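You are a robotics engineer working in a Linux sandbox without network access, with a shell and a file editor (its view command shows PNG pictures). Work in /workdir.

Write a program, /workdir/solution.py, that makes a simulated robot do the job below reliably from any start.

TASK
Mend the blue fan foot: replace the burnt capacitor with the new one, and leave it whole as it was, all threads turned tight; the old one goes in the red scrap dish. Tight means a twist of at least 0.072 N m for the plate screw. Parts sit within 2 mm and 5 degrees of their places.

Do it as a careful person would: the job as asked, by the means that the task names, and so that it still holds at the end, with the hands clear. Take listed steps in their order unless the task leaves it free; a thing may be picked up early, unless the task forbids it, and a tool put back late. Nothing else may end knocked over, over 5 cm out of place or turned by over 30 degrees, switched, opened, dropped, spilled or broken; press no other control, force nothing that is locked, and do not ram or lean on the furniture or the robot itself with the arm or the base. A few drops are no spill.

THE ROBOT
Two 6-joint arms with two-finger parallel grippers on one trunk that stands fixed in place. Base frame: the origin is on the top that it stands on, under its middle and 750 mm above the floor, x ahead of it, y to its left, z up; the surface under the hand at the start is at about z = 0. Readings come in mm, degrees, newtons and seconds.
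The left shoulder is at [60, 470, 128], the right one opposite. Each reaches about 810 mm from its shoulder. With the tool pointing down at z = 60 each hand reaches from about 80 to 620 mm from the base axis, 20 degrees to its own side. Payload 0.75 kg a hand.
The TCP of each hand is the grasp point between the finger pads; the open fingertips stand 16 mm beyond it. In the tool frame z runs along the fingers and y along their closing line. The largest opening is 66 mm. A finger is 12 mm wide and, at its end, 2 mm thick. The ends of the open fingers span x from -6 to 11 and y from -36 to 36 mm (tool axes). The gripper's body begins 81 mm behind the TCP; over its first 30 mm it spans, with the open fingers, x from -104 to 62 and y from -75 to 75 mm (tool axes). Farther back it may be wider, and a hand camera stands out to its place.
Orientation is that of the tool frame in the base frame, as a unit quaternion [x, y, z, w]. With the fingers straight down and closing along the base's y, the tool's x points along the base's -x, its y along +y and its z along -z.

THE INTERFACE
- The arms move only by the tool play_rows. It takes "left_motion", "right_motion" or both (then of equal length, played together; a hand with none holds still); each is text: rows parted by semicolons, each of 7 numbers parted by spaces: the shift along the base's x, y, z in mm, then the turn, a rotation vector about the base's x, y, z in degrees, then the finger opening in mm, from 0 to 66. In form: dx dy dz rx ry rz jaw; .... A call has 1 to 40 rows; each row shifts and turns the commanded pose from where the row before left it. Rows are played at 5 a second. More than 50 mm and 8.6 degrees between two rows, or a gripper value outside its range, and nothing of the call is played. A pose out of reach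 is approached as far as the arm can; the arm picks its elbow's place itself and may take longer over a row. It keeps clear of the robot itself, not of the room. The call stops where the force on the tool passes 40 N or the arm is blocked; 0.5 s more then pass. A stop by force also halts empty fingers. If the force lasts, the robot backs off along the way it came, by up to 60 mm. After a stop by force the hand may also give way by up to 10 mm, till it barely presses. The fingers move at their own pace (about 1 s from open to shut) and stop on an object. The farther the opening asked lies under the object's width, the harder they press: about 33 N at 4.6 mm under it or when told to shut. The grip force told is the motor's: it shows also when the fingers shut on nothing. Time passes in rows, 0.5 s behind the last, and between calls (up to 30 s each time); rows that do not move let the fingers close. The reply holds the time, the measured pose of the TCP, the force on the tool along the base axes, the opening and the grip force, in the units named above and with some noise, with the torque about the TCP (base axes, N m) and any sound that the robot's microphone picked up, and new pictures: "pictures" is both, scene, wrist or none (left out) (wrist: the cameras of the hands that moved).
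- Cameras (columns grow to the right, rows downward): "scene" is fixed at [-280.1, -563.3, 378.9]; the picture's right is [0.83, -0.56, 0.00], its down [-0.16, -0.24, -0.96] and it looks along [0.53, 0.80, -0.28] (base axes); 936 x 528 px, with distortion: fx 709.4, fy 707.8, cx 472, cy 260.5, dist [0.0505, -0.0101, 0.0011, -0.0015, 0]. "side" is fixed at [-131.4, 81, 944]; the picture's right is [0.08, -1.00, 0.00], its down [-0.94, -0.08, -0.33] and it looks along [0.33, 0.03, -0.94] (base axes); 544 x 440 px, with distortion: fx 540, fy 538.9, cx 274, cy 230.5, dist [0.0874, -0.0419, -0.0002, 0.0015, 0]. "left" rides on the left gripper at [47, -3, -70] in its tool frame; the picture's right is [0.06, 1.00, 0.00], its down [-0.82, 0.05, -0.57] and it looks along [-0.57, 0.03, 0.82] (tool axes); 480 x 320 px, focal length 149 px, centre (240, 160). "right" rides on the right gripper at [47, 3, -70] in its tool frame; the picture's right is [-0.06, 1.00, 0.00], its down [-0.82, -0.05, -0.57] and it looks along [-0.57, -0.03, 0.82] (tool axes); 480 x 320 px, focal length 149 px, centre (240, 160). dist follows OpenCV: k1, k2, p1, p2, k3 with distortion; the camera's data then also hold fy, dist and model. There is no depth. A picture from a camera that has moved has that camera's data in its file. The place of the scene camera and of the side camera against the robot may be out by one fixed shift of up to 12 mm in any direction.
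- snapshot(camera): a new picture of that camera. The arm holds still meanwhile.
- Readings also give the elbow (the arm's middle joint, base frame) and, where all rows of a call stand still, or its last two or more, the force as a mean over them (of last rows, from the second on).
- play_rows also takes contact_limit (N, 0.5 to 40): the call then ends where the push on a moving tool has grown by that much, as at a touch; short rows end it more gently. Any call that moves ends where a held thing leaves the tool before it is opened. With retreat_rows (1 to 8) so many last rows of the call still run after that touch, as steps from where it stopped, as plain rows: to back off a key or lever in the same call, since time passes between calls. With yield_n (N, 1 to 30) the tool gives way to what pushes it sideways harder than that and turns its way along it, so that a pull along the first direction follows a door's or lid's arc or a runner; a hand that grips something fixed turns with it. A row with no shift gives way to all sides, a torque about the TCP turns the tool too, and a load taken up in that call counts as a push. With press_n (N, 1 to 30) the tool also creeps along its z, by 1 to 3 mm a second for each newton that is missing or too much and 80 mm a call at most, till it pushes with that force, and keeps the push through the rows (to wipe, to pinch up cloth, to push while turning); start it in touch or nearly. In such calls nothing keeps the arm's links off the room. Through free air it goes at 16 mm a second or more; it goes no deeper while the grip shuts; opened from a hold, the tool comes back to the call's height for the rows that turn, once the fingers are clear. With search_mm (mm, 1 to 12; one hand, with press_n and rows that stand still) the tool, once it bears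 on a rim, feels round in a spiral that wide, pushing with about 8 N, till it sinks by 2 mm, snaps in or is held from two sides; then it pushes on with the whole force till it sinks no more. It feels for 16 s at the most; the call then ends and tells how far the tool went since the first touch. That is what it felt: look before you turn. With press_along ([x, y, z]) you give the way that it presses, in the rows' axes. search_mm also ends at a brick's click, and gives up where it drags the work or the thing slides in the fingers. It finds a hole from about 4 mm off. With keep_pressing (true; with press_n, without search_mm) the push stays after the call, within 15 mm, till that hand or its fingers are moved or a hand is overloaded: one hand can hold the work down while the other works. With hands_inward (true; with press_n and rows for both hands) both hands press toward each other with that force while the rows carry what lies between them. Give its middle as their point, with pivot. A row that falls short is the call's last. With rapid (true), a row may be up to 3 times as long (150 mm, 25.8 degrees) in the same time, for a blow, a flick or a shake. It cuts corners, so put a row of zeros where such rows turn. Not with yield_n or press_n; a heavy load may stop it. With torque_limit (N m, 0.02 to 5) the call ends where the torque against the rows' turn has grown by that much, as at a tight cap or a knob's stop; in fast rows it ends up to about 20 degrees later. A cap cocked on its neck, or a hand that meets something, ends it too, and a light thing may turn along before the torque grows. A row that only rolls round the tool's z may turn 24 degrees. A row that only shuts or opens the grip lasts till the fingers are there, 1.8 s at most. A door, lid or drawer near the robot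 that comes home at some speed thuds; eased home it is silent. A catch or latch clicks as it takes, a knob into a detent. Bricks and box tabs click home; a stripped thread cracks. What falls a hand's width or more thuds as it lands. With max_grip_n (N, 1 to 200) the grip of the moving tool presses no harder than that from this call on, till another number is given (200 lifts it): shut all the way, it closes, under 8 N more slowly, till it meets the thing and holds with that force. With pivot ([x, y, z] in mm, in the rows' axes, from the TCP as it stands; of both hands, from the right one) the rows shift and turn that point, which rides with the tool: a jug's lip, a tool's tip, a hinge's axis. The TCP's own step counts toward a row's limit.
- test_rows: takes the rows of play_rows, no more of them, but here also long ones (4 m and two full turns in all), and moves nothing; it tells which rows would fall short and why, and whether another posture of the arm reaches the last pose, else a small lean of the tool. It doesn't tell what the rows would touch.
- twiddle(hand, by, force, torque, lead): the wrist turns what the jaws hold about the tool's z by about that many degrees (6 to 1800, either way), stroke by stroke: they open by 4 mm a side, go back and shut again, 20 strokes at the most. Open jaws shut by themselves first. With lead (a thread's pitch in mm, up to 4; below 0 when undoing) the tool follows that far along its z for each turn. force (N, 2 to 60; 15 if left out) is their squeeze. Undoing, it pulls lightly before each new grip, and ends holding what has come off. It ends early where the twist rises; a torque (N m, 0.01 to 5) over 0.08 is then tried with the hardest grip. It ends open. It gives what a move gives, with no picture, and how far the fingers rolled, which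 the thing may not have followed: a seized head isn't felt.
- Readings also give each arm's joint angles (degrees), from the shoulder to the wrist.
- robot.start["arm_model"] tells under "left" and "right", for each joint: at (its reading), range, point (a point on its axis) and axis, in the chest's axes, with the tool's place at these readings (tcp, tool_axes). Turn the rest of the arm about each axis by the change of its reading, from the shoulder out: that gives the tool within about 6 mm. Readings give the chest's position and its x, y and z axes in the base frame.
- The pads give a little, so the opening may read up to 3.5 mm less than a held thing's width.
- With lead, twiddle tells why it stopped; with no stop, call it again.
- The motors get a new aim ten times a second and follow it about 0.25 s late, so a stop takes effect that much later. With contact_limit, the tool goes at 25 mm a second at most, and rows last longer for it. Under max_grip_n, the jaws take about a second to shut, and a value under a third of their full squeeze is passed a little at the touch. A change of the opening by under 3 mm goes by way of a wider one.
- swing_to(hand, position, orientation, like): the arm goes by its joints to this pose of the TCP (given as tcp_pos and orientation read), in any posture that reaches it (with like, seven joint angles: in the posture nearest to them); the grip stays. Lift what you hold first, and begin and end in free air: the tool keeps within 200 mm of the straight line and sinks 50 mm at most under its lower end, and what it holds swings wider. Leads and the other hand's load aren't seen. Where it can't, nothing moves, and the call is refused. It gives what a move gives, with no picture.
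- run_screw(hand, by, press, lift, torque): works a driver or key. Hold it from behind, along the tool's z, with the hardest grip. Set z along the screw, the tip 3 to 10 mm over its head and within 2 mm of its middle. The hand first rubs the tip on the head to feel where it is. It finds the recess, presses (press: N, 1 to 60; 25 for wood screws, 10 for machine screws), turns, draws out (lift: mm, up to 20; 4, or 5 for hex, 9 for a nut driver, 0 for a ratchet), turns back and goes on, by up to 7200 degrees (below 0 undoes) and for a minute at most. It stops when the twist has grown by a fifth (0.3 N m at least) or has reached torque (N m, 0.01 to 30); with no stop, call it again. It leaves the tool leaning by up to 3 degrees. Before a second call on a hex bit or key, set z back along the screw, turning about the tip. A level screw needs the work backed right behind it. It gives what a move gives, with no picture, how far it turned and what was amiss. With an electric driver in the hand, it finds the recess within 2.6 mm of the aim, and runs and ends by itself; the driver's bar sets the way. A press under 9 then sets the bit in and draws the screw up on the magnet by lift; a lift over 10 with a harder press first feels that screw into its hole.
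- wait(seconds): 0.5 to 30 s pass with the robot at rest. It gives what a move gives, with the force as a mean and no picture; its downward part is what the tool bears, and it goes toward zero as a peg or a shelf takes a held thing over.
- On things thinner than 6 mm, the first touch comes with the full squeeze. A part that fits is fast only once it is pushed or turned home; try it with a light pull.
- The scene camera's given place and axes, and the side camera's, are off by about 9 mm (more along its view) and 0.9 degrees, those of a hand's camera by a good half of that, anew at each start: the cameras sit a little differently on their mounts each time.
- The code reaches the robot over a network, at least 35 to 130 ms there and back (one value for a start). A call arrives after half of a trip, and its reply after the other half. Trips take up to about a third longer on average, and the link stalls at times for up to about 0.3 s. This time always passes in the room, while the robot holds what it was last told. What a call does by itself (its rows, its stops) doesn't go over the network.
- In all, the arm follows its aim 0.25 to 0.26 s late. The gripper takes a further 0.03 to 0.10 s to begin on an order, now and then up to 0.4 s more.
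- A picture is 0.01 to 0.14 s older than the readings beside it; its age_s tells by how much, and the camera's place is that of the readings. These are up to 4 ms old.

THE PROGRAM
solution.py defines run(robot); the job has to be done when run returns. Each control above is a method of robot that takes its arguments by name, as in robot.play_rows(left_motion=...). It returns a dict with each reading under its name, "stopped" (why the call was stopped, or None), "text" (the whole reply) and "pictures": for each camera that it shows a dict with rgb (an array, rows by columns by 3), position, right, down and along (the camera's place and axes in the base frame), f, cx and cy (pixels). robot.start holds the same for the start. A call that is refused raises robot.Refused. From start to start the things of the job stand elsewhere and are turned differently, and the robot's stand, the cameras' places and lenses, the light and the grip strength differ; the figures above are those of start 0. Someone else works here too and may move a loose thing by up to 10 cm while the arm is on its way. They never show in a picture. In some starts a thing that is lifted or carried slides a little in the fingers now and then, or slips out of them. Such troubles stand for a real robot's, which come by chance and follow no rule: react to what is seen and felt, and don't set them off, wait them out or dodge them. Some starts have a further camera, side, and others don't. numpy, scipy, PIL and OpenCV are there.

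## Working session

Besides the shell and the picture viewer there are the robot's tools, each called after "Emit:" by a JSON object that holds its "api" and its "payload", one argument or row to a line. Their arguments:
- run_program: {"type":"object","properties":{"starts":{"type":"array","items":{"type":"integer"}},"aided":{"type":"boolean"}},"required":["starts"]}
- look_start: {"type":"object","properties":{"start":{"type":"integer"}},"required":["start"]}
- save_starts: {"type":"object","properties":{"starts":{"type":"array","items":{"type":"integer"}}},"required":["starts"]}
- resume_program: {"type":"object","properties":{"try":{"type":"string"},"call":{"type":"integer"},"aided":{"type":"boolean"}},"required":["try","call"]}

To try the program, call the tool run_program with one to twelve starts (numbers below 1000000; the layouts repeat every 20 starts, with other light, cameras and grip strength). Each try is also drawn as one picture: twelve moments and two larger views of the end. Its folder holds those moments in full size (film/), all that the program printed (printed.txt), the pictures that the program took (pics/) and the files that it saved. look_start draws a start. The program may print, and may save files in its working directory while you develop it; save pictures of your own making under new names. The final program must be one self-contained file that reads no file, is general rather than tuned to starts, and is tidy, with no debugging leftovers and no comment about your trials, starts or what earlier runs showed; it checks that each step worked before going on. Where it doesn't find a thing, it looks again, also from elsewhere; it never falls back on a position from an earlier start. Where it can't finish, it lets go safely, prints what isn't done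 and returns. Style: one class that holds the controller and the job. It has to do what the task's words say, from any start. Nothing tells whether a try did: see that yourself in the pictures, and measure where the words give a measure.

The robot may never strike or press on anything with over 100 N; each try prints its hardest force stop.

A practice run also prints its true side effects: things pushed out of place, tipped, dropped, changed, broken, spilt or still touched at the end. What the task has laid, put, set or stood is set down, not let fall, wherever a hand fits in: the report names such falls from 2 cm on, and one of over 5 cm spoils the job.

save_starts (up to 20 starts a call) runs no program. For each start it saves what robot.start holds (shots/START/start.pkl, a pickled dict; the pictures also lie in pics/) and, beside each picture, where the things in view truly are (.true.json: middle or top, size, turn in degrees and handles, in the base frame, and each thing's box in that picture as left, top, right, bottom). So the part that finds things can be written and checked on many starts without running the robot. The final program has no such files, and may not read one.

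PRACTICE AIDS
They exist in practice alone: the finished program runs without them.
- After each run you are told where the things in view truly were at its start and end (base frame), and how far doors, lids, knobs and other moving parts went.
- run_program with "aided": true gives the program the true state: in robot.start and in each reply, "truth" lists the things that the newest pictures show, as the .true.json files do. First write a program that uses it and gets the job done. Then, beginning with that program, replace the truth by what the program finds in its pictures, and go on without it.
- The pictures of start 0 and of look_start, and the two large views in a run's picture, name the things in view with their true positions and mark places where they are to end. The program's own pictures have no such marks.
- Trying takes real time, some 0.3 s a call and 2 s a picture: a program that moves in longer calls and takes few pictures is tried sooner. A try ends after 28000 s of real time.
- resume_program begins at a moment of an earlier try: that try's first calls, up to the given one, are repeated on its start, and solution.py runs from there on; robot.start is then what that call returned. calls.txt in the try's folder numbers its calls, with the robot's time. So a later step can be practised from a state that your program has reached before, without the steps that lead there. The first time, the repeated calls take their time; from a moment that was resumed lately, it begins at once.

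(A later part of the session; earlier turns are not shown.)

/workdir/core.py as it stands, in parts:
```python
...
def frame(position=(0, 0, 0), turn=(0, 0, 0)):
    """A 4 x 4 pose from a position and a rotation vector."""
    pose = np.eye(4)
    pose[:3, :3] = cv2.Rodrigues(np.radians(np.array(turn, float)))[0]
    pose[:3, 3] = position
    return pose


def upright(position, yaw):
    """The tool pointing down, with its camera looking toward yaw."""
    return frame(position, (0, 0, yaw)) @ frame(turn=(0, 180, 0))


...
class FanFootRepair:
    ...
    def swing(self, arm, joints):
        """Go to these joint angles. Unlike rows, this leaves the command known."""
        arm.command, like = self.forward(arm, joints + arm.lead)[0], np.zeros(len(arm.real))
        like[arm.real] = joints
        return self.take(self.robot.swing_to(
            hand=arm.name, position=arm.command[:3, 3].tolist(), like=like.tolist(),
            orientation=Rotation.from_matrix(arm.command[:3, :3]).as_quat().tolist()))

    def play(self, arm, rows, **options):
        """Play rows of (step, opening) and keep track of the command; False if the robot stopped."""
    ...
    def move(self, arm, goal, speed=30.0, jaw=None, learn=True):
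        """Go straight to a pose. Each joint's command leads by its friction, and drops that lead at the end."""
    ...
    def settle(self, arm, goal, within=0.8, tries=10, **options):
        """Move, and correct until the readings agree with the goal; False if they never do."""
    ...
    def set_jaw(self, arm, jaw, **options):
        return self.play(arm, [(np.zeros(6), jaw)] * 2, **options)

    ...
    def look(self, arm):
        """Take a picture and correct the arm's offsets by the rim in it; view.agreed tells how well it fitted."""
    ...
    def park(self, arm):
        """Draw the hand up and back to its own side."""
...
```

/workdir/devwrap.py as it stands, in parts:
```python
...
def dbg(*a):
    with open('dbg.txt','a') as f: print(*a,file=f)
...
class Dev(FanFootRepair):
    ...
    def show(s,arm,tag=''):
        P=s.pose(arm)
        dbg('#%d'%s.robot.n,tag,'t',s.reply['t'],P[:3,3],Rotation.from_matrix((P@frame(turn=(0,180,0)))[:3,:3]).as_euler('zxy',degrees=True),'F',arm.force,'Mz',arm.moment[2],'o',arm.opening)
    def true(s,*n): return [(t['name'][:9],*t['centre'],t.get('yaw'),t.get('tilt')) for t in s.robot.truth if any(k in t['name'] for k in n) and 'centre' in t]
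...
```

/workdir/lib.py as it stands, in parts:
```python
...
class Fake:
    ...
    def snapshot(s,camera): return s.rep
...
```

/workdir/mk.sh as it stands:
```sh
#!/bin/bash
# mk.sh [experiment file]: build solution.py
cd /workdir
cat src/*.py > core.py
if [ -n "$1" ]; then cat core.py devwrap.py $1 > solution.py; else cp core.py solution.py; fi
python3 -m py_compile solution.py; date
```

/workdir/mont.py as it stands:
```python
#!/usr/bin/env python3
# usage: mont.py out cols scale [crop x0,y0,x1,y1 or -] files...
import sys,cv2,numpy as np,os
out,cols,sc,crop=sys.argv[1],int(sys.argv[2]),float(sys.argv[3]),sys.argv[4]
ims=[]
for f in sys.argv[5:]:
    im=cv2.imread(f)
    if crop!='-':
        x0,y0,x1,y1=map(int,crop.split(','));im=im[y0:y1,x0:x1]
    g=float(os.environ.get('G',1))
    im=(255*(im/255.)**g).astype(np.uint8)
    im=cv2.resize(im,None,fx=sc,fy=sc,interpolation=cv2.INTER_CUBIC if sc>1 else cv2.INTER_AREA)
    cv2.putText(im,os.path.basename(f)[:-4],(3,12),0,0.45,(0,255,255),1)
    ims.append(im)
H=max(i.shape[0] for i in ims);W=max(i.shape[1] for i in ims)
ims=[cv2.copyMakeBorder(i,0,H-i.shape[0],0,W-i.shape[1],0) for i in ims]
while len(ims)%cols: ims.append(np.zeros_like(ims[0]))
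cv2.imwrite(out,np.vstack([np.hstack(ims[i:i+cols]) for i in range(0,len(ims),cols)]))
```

```bash
cd /workdir && cat runs/021_start40/dbg.txt; ./mont.py tmp/m.png 3 1 - $(ls runs/021_start40/pics/*right.png | tail -5) $(ls runs/021_start40/pics/*left.png | tail -4)
```

```text
#124 grip t 390.6 [ 0.79  5.52 70.43] [89.94  0.88 -0.25] F [0.40 2.20 2.40] Mz 0.02 o 13.6
#125 lift t 391.8 [-0.33  4.65 72.87] [90.05  0.42 -0.16] F [ 0.20 -0.10 -2.80] Mz 0.06 o 13.4
[('bottom pl', 185.0, 28.0, 57.0, -90.0, 0), ('plate scr', 130.0, 83.0, 52.0, -42.0, 0), ('plate scr', 239.0, 84.0, 52.0, 21.0, 0), ('plate scr', 131.0, -27.0, 52.0, -45.0, 0), ('plate scr', 240.0, -26.0, 52.0, 9.0, 0), ('blue fan ', 185.0, 29.0, 30.0, -90.0, 0), ('fan foot ', 462.0, 77.0, 133.0, -86.0, 0)]
#127 lift t 393.8 [-0.46  4.06 76.92] [90.14  0.09 -0.06] F [ 0.90  3.90 -3.00] Mz 0.04 o 13.4
[('bottom pl', 185.0, 27.0, 61.0, -90.0, 0), ('plate scr', 130.0, 83.0, 54.0, -44.0, 0), ('plate scr', 240.0, 84.0, 54.0, 21.0, 0), ('plate scr', 131.0, -27.0, 53.0, -45.0, 0), ('plate scr', 241.0, -26.0, 53.0, 10.0, 0), ('blue fan ', 185.0, 29.0, 30.0, -90.0, 0), ('fan foot ', 462.0, 77.0, 133.0, -86.0, 0)]
#129 lift t 396.2 [ 0.58  2.47 92.32] [89.83 -0.04 -0.07] F [ 0.90  2.80 -1.50] Mz 0.0 o 13.4
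[('bottom pl', 186.0, 25.0, 77.0, -90.0, 0), ('plate scr', 131.0, 82.0, 69.0, -44.0, 0), ('plate scr', 241.0, 82.0, 69.0, 21.0, 0), ('plate scr', 131.0, -28.0, 69.0, -49.0, 0), ('plate scr', 241.0, -28.0, 69.0, 11.0, 0), ('blue fan ', 185.0, 29.0, 30.0, -90.0, 0), ('fan foot ', 462.0, 77.0, 133.0, -86.0, 0)]
[('bottom pl', 152.0, -159.0, 89.0, -90.0, 2), ('plate scr', 97.0, -103.0, 83.0, -44.0, 2), ('plate scr', 207.0, -102.0, 84.0, 21.0, 2), ('plate scr', 98.0, -213.0, 80.0, -49.0, 2), ('plate scr', 208.0, -212.0, 80.0, 11.0, 2)]
#137 look left 0.90 [ 0.50  1.11  0.13  0.01  0.15 -0.48]
[{'name': 'bottom plate', 'centre': [152.0, -160.0, 89.0], 'size': [149.0, 149.0, 13.0], 'yaw': -90.0, 'tilt': 2, 'foot_top_z': [80.0, 98.0]}, {'name': 'new capacitor', 'centre': [141.0, -163.0, 21.0], 'size': [37.0, 15.0, 25.0], 'yaw': 171.0, 'tilt': 0, 'foot_top_z': [8.0, 33.0]}, {'name': 'burnt capacitor', 'centre': [185.0, 29.0, 32.0], 'size': [37.0, 15.0, 25.0], 'yaw': -90.0, 'tilt': 0, 'foot_top_z': [19.0, 44.0]}, {'name': 'blue fan foot', 'centre': [185.0, 29.0, 30.0], 'size': [160.0, 160.0, 44.0], 'yaw': -90.0, 'tilt': 0, 'foot_top_z': [8.0, 52.0]}, {'name': 'repair tray', 'centre': [185.0, 29.0, 42.0], 'size': [500.0, 240.0, 83.0], 'yaw': -90.0, 'tilt': 0, 'foot_top_z': [0.0, 83.0]}, {'name': 'fan foot leaflet', 'centre': [462.0, 77.0, 133.0], 'size': [420.0, 193.0, 265.0], 'yaw': -86.0, 'tilt': 0, 'foot_top_z': [0.0, 265.0]}, {'name': 'blue work shorts', 'centre': [390.0, -455.0, 29.0], 'corners': [[226.0, -573.0, 8.0], [313.0, -596.0, 40.0], [566.0, -393.0, 19.0], [364.0, -311.0, 10.0]], 'top_z': 100.0, 'own_corners': [[356.0, -501.0, 2.0], [452.0, -490.0, 1.0], [458.0, -496.0, 35.0], [391.0, -542.0, 1.0]], 'lies_open': 0.24, 'neck': [479.0, -444.0, 55.0]}]
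#139 look left 0.70 [-0.04  4.07 -0.37 -1.27  0.08 -0.41]
#141 look left 0.93 [-0.35 -1.62  0.16  0.14 -0.12 -0.17]
#143 look left 0.92 [ 0.14 -1.19  0.44  0.21  0.16 -0.25]
```

View /workdir/tmp/m.png

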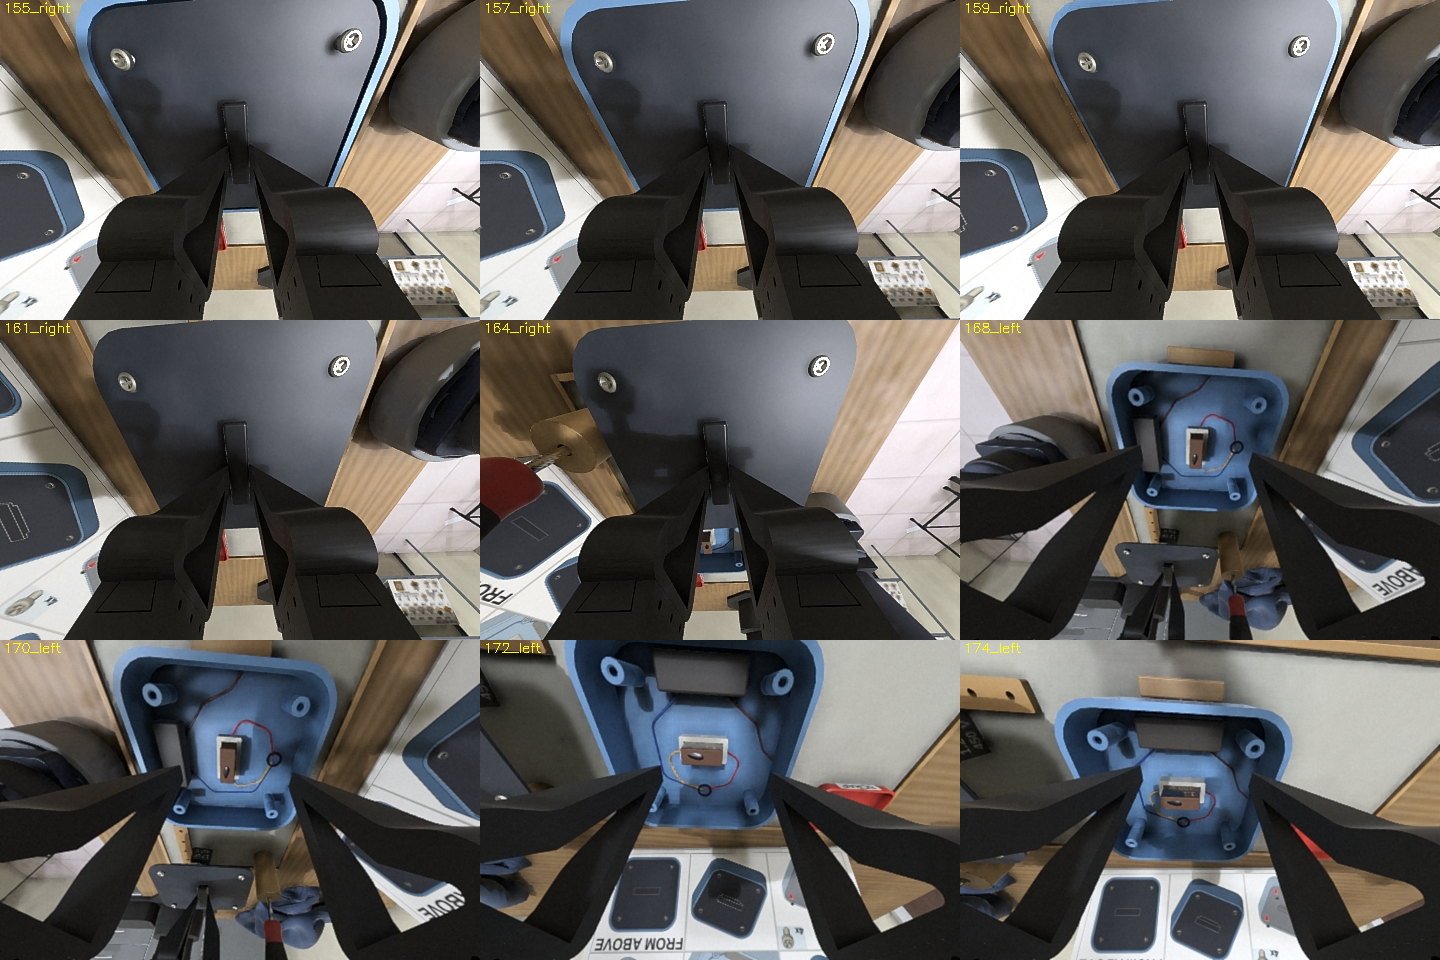

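```bash
cd /workdir && head -8 runs/021_start40/moves.txt; cat > e.py <<'E'
RESUME=('019_start40',117)
Z=np.zeros(6)
def snap(d,a): d.robot.snapshot(camera=a.name)
def main(d):
    d.park(d.right)
    a=d.left
    g=lambda x,y,z: upright((x,y,z),-90)@frame((-3.3,0,0))
    d.move(a,g(0,60,200),jaw=66); d.move(a,g(0,20,120)); d.look(a); d.look(a)
    d.move(a,g(0,0,80),jaw=36); d.settle(a,g(0,0,67.5),1.0,6); d.set_jaw(a,0,pictures='wrist'); d.show(a,'grip')
    d.move(a,g(0,0,95),6); snap(d,a)
    d.move(a,g(65,340,95),25); snap(d,a); dbg(d.true('plate'))
    d.move(a,g(65,340,35),15); d.show(a,'low'); snap(d,a); dbg(d.true('plate'))
    d.move(a,g(65,340,17),3,learn=False); d.show(a,'down'); d.set_jaw(a,40,pictures='wrist'); dbg(d.true('plate'))
    d.move(a,g(65,360,80),jaw=66); snap(d,a); d.robot.snapshot(camera='scene'); dbg(d.true('plate'))
    d.move(a,g(0,20,120)); d.look(a)
    d.move(a,g(0,0,70),jaw=36); d.look(a); d.settle(a,g(0,0,48),1.0,6); d.set_jaw(a,0,pictures='wrist'); d.show(a,'grip')
    for z in (52,56,62,75):
        d.move(a,g(0,0,z),4,learn=False); d.show(a,'pull'); snap(d,a); dbg(d.true('burnt','blue fan'))
    d.move(a,g(0,-30,80)); snap(d,a)
    d.settle(a,g(1.5,1.5,62),1.0,5); snap(d,a); d.show(a,'over')
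    d.play(a,[(Z,0)]*5,press_n=15,search_mm=4,pictures='wrist'); d.show(a,'search'); dbg(d.true('burnt','blue fan'))
    d.play(a,[(Z,0)]*5); d.show(a,'after')
    d.set_jaw(a,36); d.move(a,g(0,0,100)); d.swing(a,a.joints); d.show(a,'swung'); d.look(a)
    d.move(a,g(65,340,95)); d.move(a,g(65,340,35)); d.settle(a,g(65,340,19.5),1.0,6); d.set_jaw(a,0,pictures='wrist'); d.show(a,'grip')
    d.move(a,g(65,340,95),8); snap(d,a); d.move(a,g(0,0,95),25); snap(d,a); dbg(d.true('plate'))
    d.settle(a,g(0,0,82),1.0,5); snap(d,a); dbg(d.true('plate','blue fan'))
    d.play(a,[(Z,0)]*5,press_n=5,search_mm=5,pictures='wrist'); d.show(a,'search'); dbg(d.true('plate','blue fan'))
    d.set_jaw(a,36); d.move(a,g(0,20,120),jaw=66); d.look(a); dbg(d.true('plate','blue fan'))
E
./mk.sh e.py
```

```text
#118 right [ 0.00  3.00 75.00] [ 0.44  1.15  0.61  0.05 -0.08 -0.04] [-0.01 -1.13 -0.56] [ 0.20 -1.40  0.20]
#119 right [ 0.00  3.00 75.00] [-0.08 -0.12 -2.54 -0.08  0.09 -0.07] [-0.00 -1.21 -0.66] [1.50 4.50 1.20]
#120 right [ 0.00  3.00 75.00] [-0.40 -0.95 -2.11 -0.34  0.12 -0.05] [-0.01 -1.29 -0.73] [-0.20 -1.90 -0.30]
#121 right [ 0.00  3.00 75.00] [-0.07  0.36 -1.86  0.06  0.02 -0.05] [-0.01 -1.35 -0.81] [1.30 3.40 0.20]
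#122 right [ 0.00  3.00 75.00] [ 0.12 -0.14 -1.57 -0.06 -0.03 -0.05] [-0.01 -1.40 -0.88] [ 0.90  1.60 -0.40]
#123 right [ 0.00  3.00 66.50] [ 0.77  2.44  4.24  0.84 -0.17 -0.09] [-0.01 -1.40 -0.88] [0.00 1.80 0.20]
#125 right [ 0.00  3.00 72.00] [-0.33  1.65  0.87  0.42 -0.16  0.05] [-0.06 -1.37 -0.84] [ 0.20 -0.10 -2.80]
#127 right [ 0.00  3.00 80.00] [-0.46  1.06 -3.08  0.09 -0.06  0.14] [-0.10 -1.51 -0.91] [ 0.90  3.90 -3.00]
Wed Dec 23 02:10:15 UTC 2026
```

Emit:
{"api": "resume_program", "payload": {
  "try": "019_start40",
  "call": 117,
  "aided": true
}}

```text
start 40: the program ran to its end; ended at 521 s after 74 calls; force stops 0; side effects: none; picture: runs/022_start40/film.png
truly, at the start (base frame, mm): bottom plate middle [185.0, 30.0, 55.0], turned -90.0 degrees; new capacitor middle [141.0, -163.0, 21.0], turned 171.0 degrees; plate screw middle [130.0, 85.0, 47.0], turned -90.0 degrees; plate screw middle [240.0, 85.0, 47.0], turned -90.0 degrees; plate screw middle [130.0, -25.0, 47.0], turned -90.0 degrees; plate screw middle [240.0, -25.0, 47.0], turned -90.0 degrees; red scrap dish top [255.0, 215.0, 12.0], turned -90.0 degrees; cross screwdriver middle [255.0, -175.0, 112.0], turned 173.0 degrees; fan foot leaflet middle [462.0, 77.0, 133.0], turned -86.0 degrees; blue fan foot middle [185.0, 30.0, 30.0], turned -90.0 degrees; repair tray middle [185.0, 30.0, 42.0], turned -90.0 degrees; red scrap dish middle [255.0, 215.0, 17.0], turned -90.0 degrees
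truly, at the end (base frame, mm): bottom plate middle [184.0, 33.0, 55.0], turned -90.0 degrees; new capacitor middle [140.0, -162.0, 21.0], turned 171.0 degrees; plate screw middle [127.0, 85.0, 52.0], turned -37.0 degrees; plate screw middle [237.0, 85.0, 53.0], turned -2.0 degrees; plate screw middle [130.0, -19.0, 52.0], turned -61.0 degrees; plate screw middle [238.0, -18.0, 52.0], turned 17.0 degrees; red scrap dish top [254.0, 216.0, 12.0], turned -90.0 degrees; blue fan foot middle [184.0, 33.0, 30.0], turned -90.0 degrees; repair tray middle [184.0, 32.0, 42.0], turned -90.0 degrees; red scrap dish middle [254.0, 216.0, 17.0], turned -90.0 degrees; cross screwdriver middle [256.0, -172.0, 112.0], turned -171.0 degrees; fan foot leaflet middle [462.0, 77.0, 133.0], turned -86.0 degrees; blue work shorts middle [390.0, -455.0, 29.0], its own corners (two of the hem, then the upper outer ends) [[356.0, -501.0, 2.0], [452.0, -490.0, 1.0], [458.0, -496.0, 35.0], [391.0, -542.0, 1.0]], the middle of its top edge [479.0, -444.0, 55.0], 24% lying open
```

```bash
cd /workdir && sed -e 's/\.0,/,/g; s/.plate scr., //g' runs/022_start40/dbg.txt; ./mont.py tmp/m.png 5 0.65 - $(ls runs/022_start40/pics/*left.png | tail -23 | sed -n '1p;3p;5,6p;8,9p;13,16p;19,23p')
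```

```text
#122 look left 0.93 [-0.00  0.92  0.18 -0.04 -0.08 -0.54]
#123 look left 0.93 [-0.07  0.43  0.12 -0.05 -0.06 -0.36]
#129 grip t 400.7 [-0.14 -3.36 67.57] [-90.08   0.10  -0.00] F [0.00 2.70 1.00] Mz 0.0 o 13.6
[('bottom pl', 249, 368, 86, -89, 1), (194, 422, 77, -42, 1), (304, 423, 78, 22, 1), (195, 312, 78, -45, 1), (305, 313, 80, 9, 1)]
#134 low t 410.4 [ 64.41 336.40  36.72] [-89.96  -0.22  -0.16] F [-0.30 -0.20 -3.90] Mz -0.01 o 13.6
[('bottom pl', 246, 369, 22, -89, 0), (191, 423, 14, -42, 0), (300, 424, 14, 22, 0), (192, 313, 15, -45, 0), (302, 314, 15, 9, 0)]
#136 down t 412.8 [ 65.91 336.57  21.24] [-89.89  -0.29  -0.29] F [-4.90  1.90 12.70] Mz 0.03 o 13.6
[('bottom pl', 248, 369, 7, -89, 0), (191, 423, 7, -42, 0), (301, 425, 7, 22, 0), (193, 313, 7, -45, 0), (303, 314, 7, 9, 0)]
[('bottom pl', 248, 369, 7, -89, 0), (191, 423, 7, -42, 0), (301, 425, 7, 22, 0), (193, 313, 7, -45, 0), (303, 314, 7, 9, 0)]
#142 look left 0.74 [ 0.23  4.56 -0.11 -1.39 -0.07 -0.29]
#144 look left 0.47 [-2.55 -1.92  2.43 -0.57  0.12  0.15]
#149 grip t 430.6 [-0.26 -3.11 47.31] [-90.19   0.37   0.10] F [-0.70  0.40 -0.40] Mz 0.02 o 13.9
#150 pull t 431.9 [-0.57 -2.23 47.49] [-90.27   0.60   0.21] F [ 0.20 -0.30 -1.00] Mz -0.03 o 13.9
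[('burnt cap', 184, 30, 32, -90, 0), ('blue fan ', 184, 30, 30, -90, 0)]
#152 pull t 433.6 [-0.20 -2.34 49.96] [-90.13   0.65   0.15] F [-0.30 -2.50 -3.70] Mz 0.02 o 13.9
[('burnt cap', 185, 30, 34, -89, 0), ('blue fan ', 185, 30, 33, -89, 0)]
#154 pull t 436.0 [-0.35 -2.02 57.90] [-90.11   0.46   0.20] F [ 0.10 -1.20 -6.30] Mz -0.09 o 13.9
[('burnt cap', 184, 30, 42, -90, 0), ('blue fan ', 184, 30, 41, -90, 0)]
#156 pull t 438.6 [-1.58  0.06 69.80] [-90.20   1.04   0.34] F [-0.10  0.10 -4.00] Mz 0.04 o 13.9
[('burnt cap', 184, 32, 54, -90, 0), ('blue fan ', 184, 32, 53, -90, 0)]
#165 over t 447.4 [ 0.38 -1.92 60.23] [-90.02   0.01   0.09] F [ 0.10 -2.30 -2.50] Mz 0.01 o 13.9
  ! 166 play_rows ['the left tool went since the first touch: [-0.5, 3.4, -0.9]']
#166 search t 465.8 [ 0.38  0.75 46.67] [-89.30  -1.80  -0.48] F [ 1.40 -7.90  5.70] Mz -0.2 o 13.9
[('burnt cap', 185, 32, 32, -90, 0), ('blue fan ', 185, 32, 30, -90, 0)]
#167 after t 467.4 [ 0.39  0.92 46.75] [-89.20  -1.80  -0.52] F [ 1.90 -6.30  4.30] Mz -0.23 o 13.9
#170 swung t 471.4 [-1.26  6.97 79.75] [-88.71  -0.59  -0.28] F [ 0.10 -0.60 -2.00] Mz 0.05 o 35.9
#171 look left 0.75 [ 1.93 -3.77  2.27  0.34 -0.07 -0.05]
#177 grip t 483.2 [ 65.41 336.44  19.83] [-90.12  -0.11  -0.10] F [-1.40  0.40 -0.50] Mz -0.02 o 13.6
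[('bottom pl', 183, 32, 76, -89, 1), (127, 87, 70, -41, 1), (236, 88, 70, 22, 1), (128, -23, 68, -45, 1), (238, -22, 68, 9, 1)]
[('bottom pl', 184, 30, 67, -89, 0), (128, 84, 60, -42, 0), (238, 86, 60, 22, 0), (129, -26, 59, -45, 0), (239, -25, 60, 9, 0), ('blue fan ', 185, 33, 30, -90, 0)]
  ! 188 play_rows ['the left tool went since the first touch: [-0.8, 6.3, -4.4]']
#188 search t 516.8 [-0.36  1.19 67.74] [-89.86  -1.48  -1.00] F [1.20 0.40 7.00] Mz -0.24 o 13.6
[('bottom pl', 184, 33, 55, -90, 0), (127, 85, 52, -36, 61), (237, 85, 53, -1, 63), (130, -19, 52, -61, 43), (238, -18, 52, 16, 51), ('blue fan ', 184, 33, 30, -90, 0)]
#191 look left 0.88 [-0.55 -4.05 -0.85  0.11  0.11  0.18]
[('bottom pl', 184, 33, 55, -90, 0), (127, 85, 52, -37, 61), (237, 85, 53, -2, 63), (130, -19, 52, -61, 46), (238, -18, 52, 17, 52), ('blue fan ', 184, 33, 30, -90, 0)]
```

View /workdir/tmp/m.png

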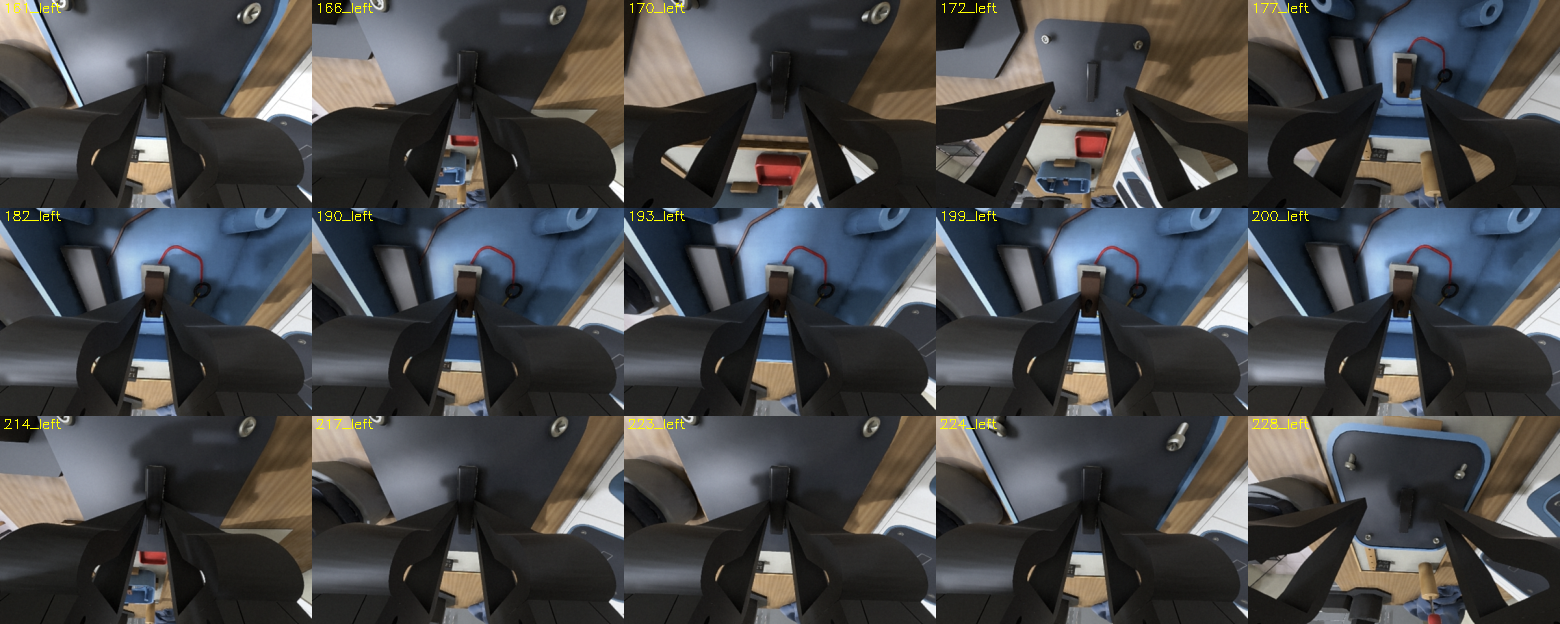

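```bash
cd /workdir && ls && ls src tmp | head -100 && wc -l src/* && cat mk.sh && cat src/00_head.py
```

```text
__pycache__
core.py
dev.py
dev2.py
devwrap.py
e.py
exp1.py
exp2.py
exp3.py
exp4.py
exp5.py
lib.py
mk.sh
mont.py
pics
plot.py
runs
shots
solution.py
src
start0
tmp
vis.py
src:
00_head.py
10_arm.py
20_sight.py
30_setup.py
40_screws.py
90_tail.py

tmp:
a1.py
a2.py
a3.py
a4.py
a5.py
a6.py
cal.pkl
e19.py
fing.pkl
fing.py
m.png
m2.png
tab.py
  137 src/00_head.py
  140 src/10_arm.py
  132 src/20_sight.py
   34 src/30_setup.py
    7 src/40_screws.py
    3 src/90_tail.py
  453 total
#!/bin/bash
# mk.sh [experiment file]: build solution.py
cd /workdir
cat src/*.py > core.py
if [ -n "$1" ]; then cat core.py devwrap.py $1 > solution.py; else cp core.py solution.py; fi
python3 -m py_compile solution.py; date
"""Replace the capacitor in the blue fan foot.

All places are in the work frame: its origin lies on the table under the middle
of the foot, its axes run along the foot's sides. Each hand learns how its joint
readings map to that frame from what its own camera sees of the foot's rim.
Lengths are in mm, angles in degrees.
"""
from types import SimpleNamespace

import cv2
import numpy as np
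from scipy import ndimage
from scipy.spatial.transform import Rotation

# The parts.
MAT_Z, RIM_Z, PLATE_Z, RIB_Z = 8.0, 52.0, 51.0, 61.0
SCREW_AT, HEAD_HEIGHT, PITCH = 55.0, 3.1, 0.7
CAPACITOR = np.array([37.0, 15.0, 25.0])

# The hand: straight edges and the outline of one finger, with y counted from its pad.
TIP = 15.0
FINGER_EDGES = np.array([
    [[17.76, 23.03, -33.42], [7.92, 0.76, 16.3]], [[11.61, 0.1, 14.7], [2.06, -0.07, 14.99]],
    [[-0.95, -0.28, 17.22], [-26.01, 6.75, -52.09]], [[3.65, 6.1, -20.23], [9.66, 6.07, -43.11]],
    [[10.13, 6.37, -44.49], [19.15, 7.59, -54.1]], [[18.65, 7.69, -56.49], [7.48, 7.55, -56.57]]])
FINGER_OUTLINE = np.array([[9, 0, 16], [0, 0, 16], [-31, 7, -66], [-31, 7, -85],
                           [-31, 300, -85], [18, 300, -33], [18, 23, -33]], float)
JOINT_FRICTION = np.array([0.3, 0.55, 0.35, 0.05, 0.08, 0.2])
POSE_SCATTER = np.array([0.3, 0.3, 0.3, 0.1, 0.1, 0.1])


def frame(position=(0, 0, 0), turn=(0, 0, 0)):
    """A 4 x 4 pose from a position and a rotation vector."""
    pose = np.eye(4)
    pose[:3, :3] = cv2.Rodrigues(np.radians(np.array(turn, float)))[0]
    pose[:3, 3] = position
    return pose


def upright(position, yaw):
    """The tool pointing down, with its camera looking toward yaw."""
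    return frame(position, (0, 0, yaw)) @ frame(turn=(0, 180, 0))


def nudge(pose, step):
    """The pose shifted and turned by six numbers given in the outer axes."""
    moved = frame(turn=step[3:6]) @ pose
    moved[:3, 3] = pose[:3, 3] + step[:3]
    return moved


def gap(goal, pose):
    """The step that nudges pose to goal."""
    turn = Rotation.from_matrix(goal[:3, :3] @ pose[:3, :3].T).as_rotvec(degrees=True)
    return np.r_[goal[:3, 3] - pose[:3, 3], turn]


def place(pose, points):
    return np.asarray(points, float) @ pose[:3, :3].T + pose[:3, 3]


def wrap(angle, period=360.0):
    return (angle + period / 2) % period - period / 2


def rounded_square(half, radius, z, step=3.0):
    """Points on a level square with round corners, and their outward normals."""
    flat = half - radius
    side = np.linspace(-flat, flat, int(2 * flat / step))
    arc = np.linspace(0, np.pi / 2, int(radius * np.pi / 2 / step) + 2)[1:-1]
    normals = np.vstack([np.tile([1.0, 0, 0], (len(side), 1)), np.c_[np.cos(arc), np.sin(arc), 0 * arc]])
    points = radius * normals + [flat, 0, z]
    points[:, 1] += np.r_[side, np.full(len(arc), flat)]
    turns = [frame(turn=(0, 0, a)) for a in (0, 90, 180, 270)]
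    return np.vstack([place(t, points) for t in turns]), np.vstack([place(t, normals) for t in turns])


def robust_step(residuals, x, prior):
    """One Gauss-Newton step with Cauchy weights; prior is the information that holds x at zero."""
    r = residuals(x)
    jac = np.array([(residuals(x + 1e-3 * e) - r) / 1e-3 for e in np.eye(len(x))]).T
    dx = np.zeros(len(x))
    for _ in range(8):
        weighted = jac.T / (1 + (r + jac @ dx) ** 2)
        information = weighted @ jac + prior
        dx = -np.linalg.solve(information, weighted @ r + prior @ x)
    return x + dx, r + jac @ dx, information


def project(view, camera, points):
    local = (np.asarray(points, float) - camera[:3, 3]) @ camera[:3, :3]
    return view.centre + view.f * local[..., :2] / np.maximum(local[..., 2:], 1e-3)


def back_project(view, camera, pixels, z):
    flat = (np.asarray(pixels, float) - view.centre) / view.f
    rays = np.concatenate([flat, np.ones(flat.shape[:-1] + (1,))], -1) @ camera[:3, :3].T
    return camera[:3, 3] + rays * (z - camera[2, 3]) / np.minimum(rays[..., 2:], -1e-3)


def sample(image, pixels):
    return ndimage.map_coordinates(image, [pixels[..., 1], pixels[..., 0]], order=1, mode="nearest")


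def edge_pixels(view, camera, points, tangents):
    """Where points of an edge fall in the picture, and the edge's unit normals there."""
    pixels = project(view, camera, points)
    along = project(view, camera, points + 0.1 * tangents) - pixels
    along /= np.linalg.norm(along, axis=1, keepdims=True) + 1e-12
    return pixels, np.c_[along[:, 1], -along[:, 0]]


def find_edges(image, pixels, normals, reach):
    """The steepest rise of the image within reach along each normal: its place and its slope."""
    steps = np.arange(-reach - 1, reach + 1.01, 0.25)
    line = pixels[:, None] + steps[:, None] * normals[:, None]
    aside = np.c_[-normals[:, 1], normals[:, 0]][:, None]
    profile = sum(sample(image, line + k * aside) for k in (-1, 0, 1)) / 3
    slope = 4 * ndimage.gaussian_filter1d(profile, 2.5, axis=1, order=1, mode="nearest")
    row = np.arange(len(pixels))
    at = np.argmax((slope * np.exp(-0.5 * (steps / reach) ** 2))[:, 4:-4], axis=1) + 4
    for _ in range(3):
        at = at + (slope[row, at + 1] > slope[row, at]) - 1 * (slope[row, at - 1] > slope[row, at])
    before, peak, after = slope[row, at - 1], slope[row, at], slope[row, at + 1]
    offset = steps[at] + 0.125 * np.clip((before - after) / np.minimum(before - 2 * peak + after, -1e-9), -2, 2)
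    return pixels + offset[:, None] * normals, np.where(abs(offset) < reach, peak, 0)


class FanFootRepair:
    """The controller of both arms, and the job."""

    def __init__(self, robot):
        self.robot = robot
        self.reply = robot.start
        self.right = self.make_arm("right", -1)
        self.left = self.make_arm("left", 1)
```

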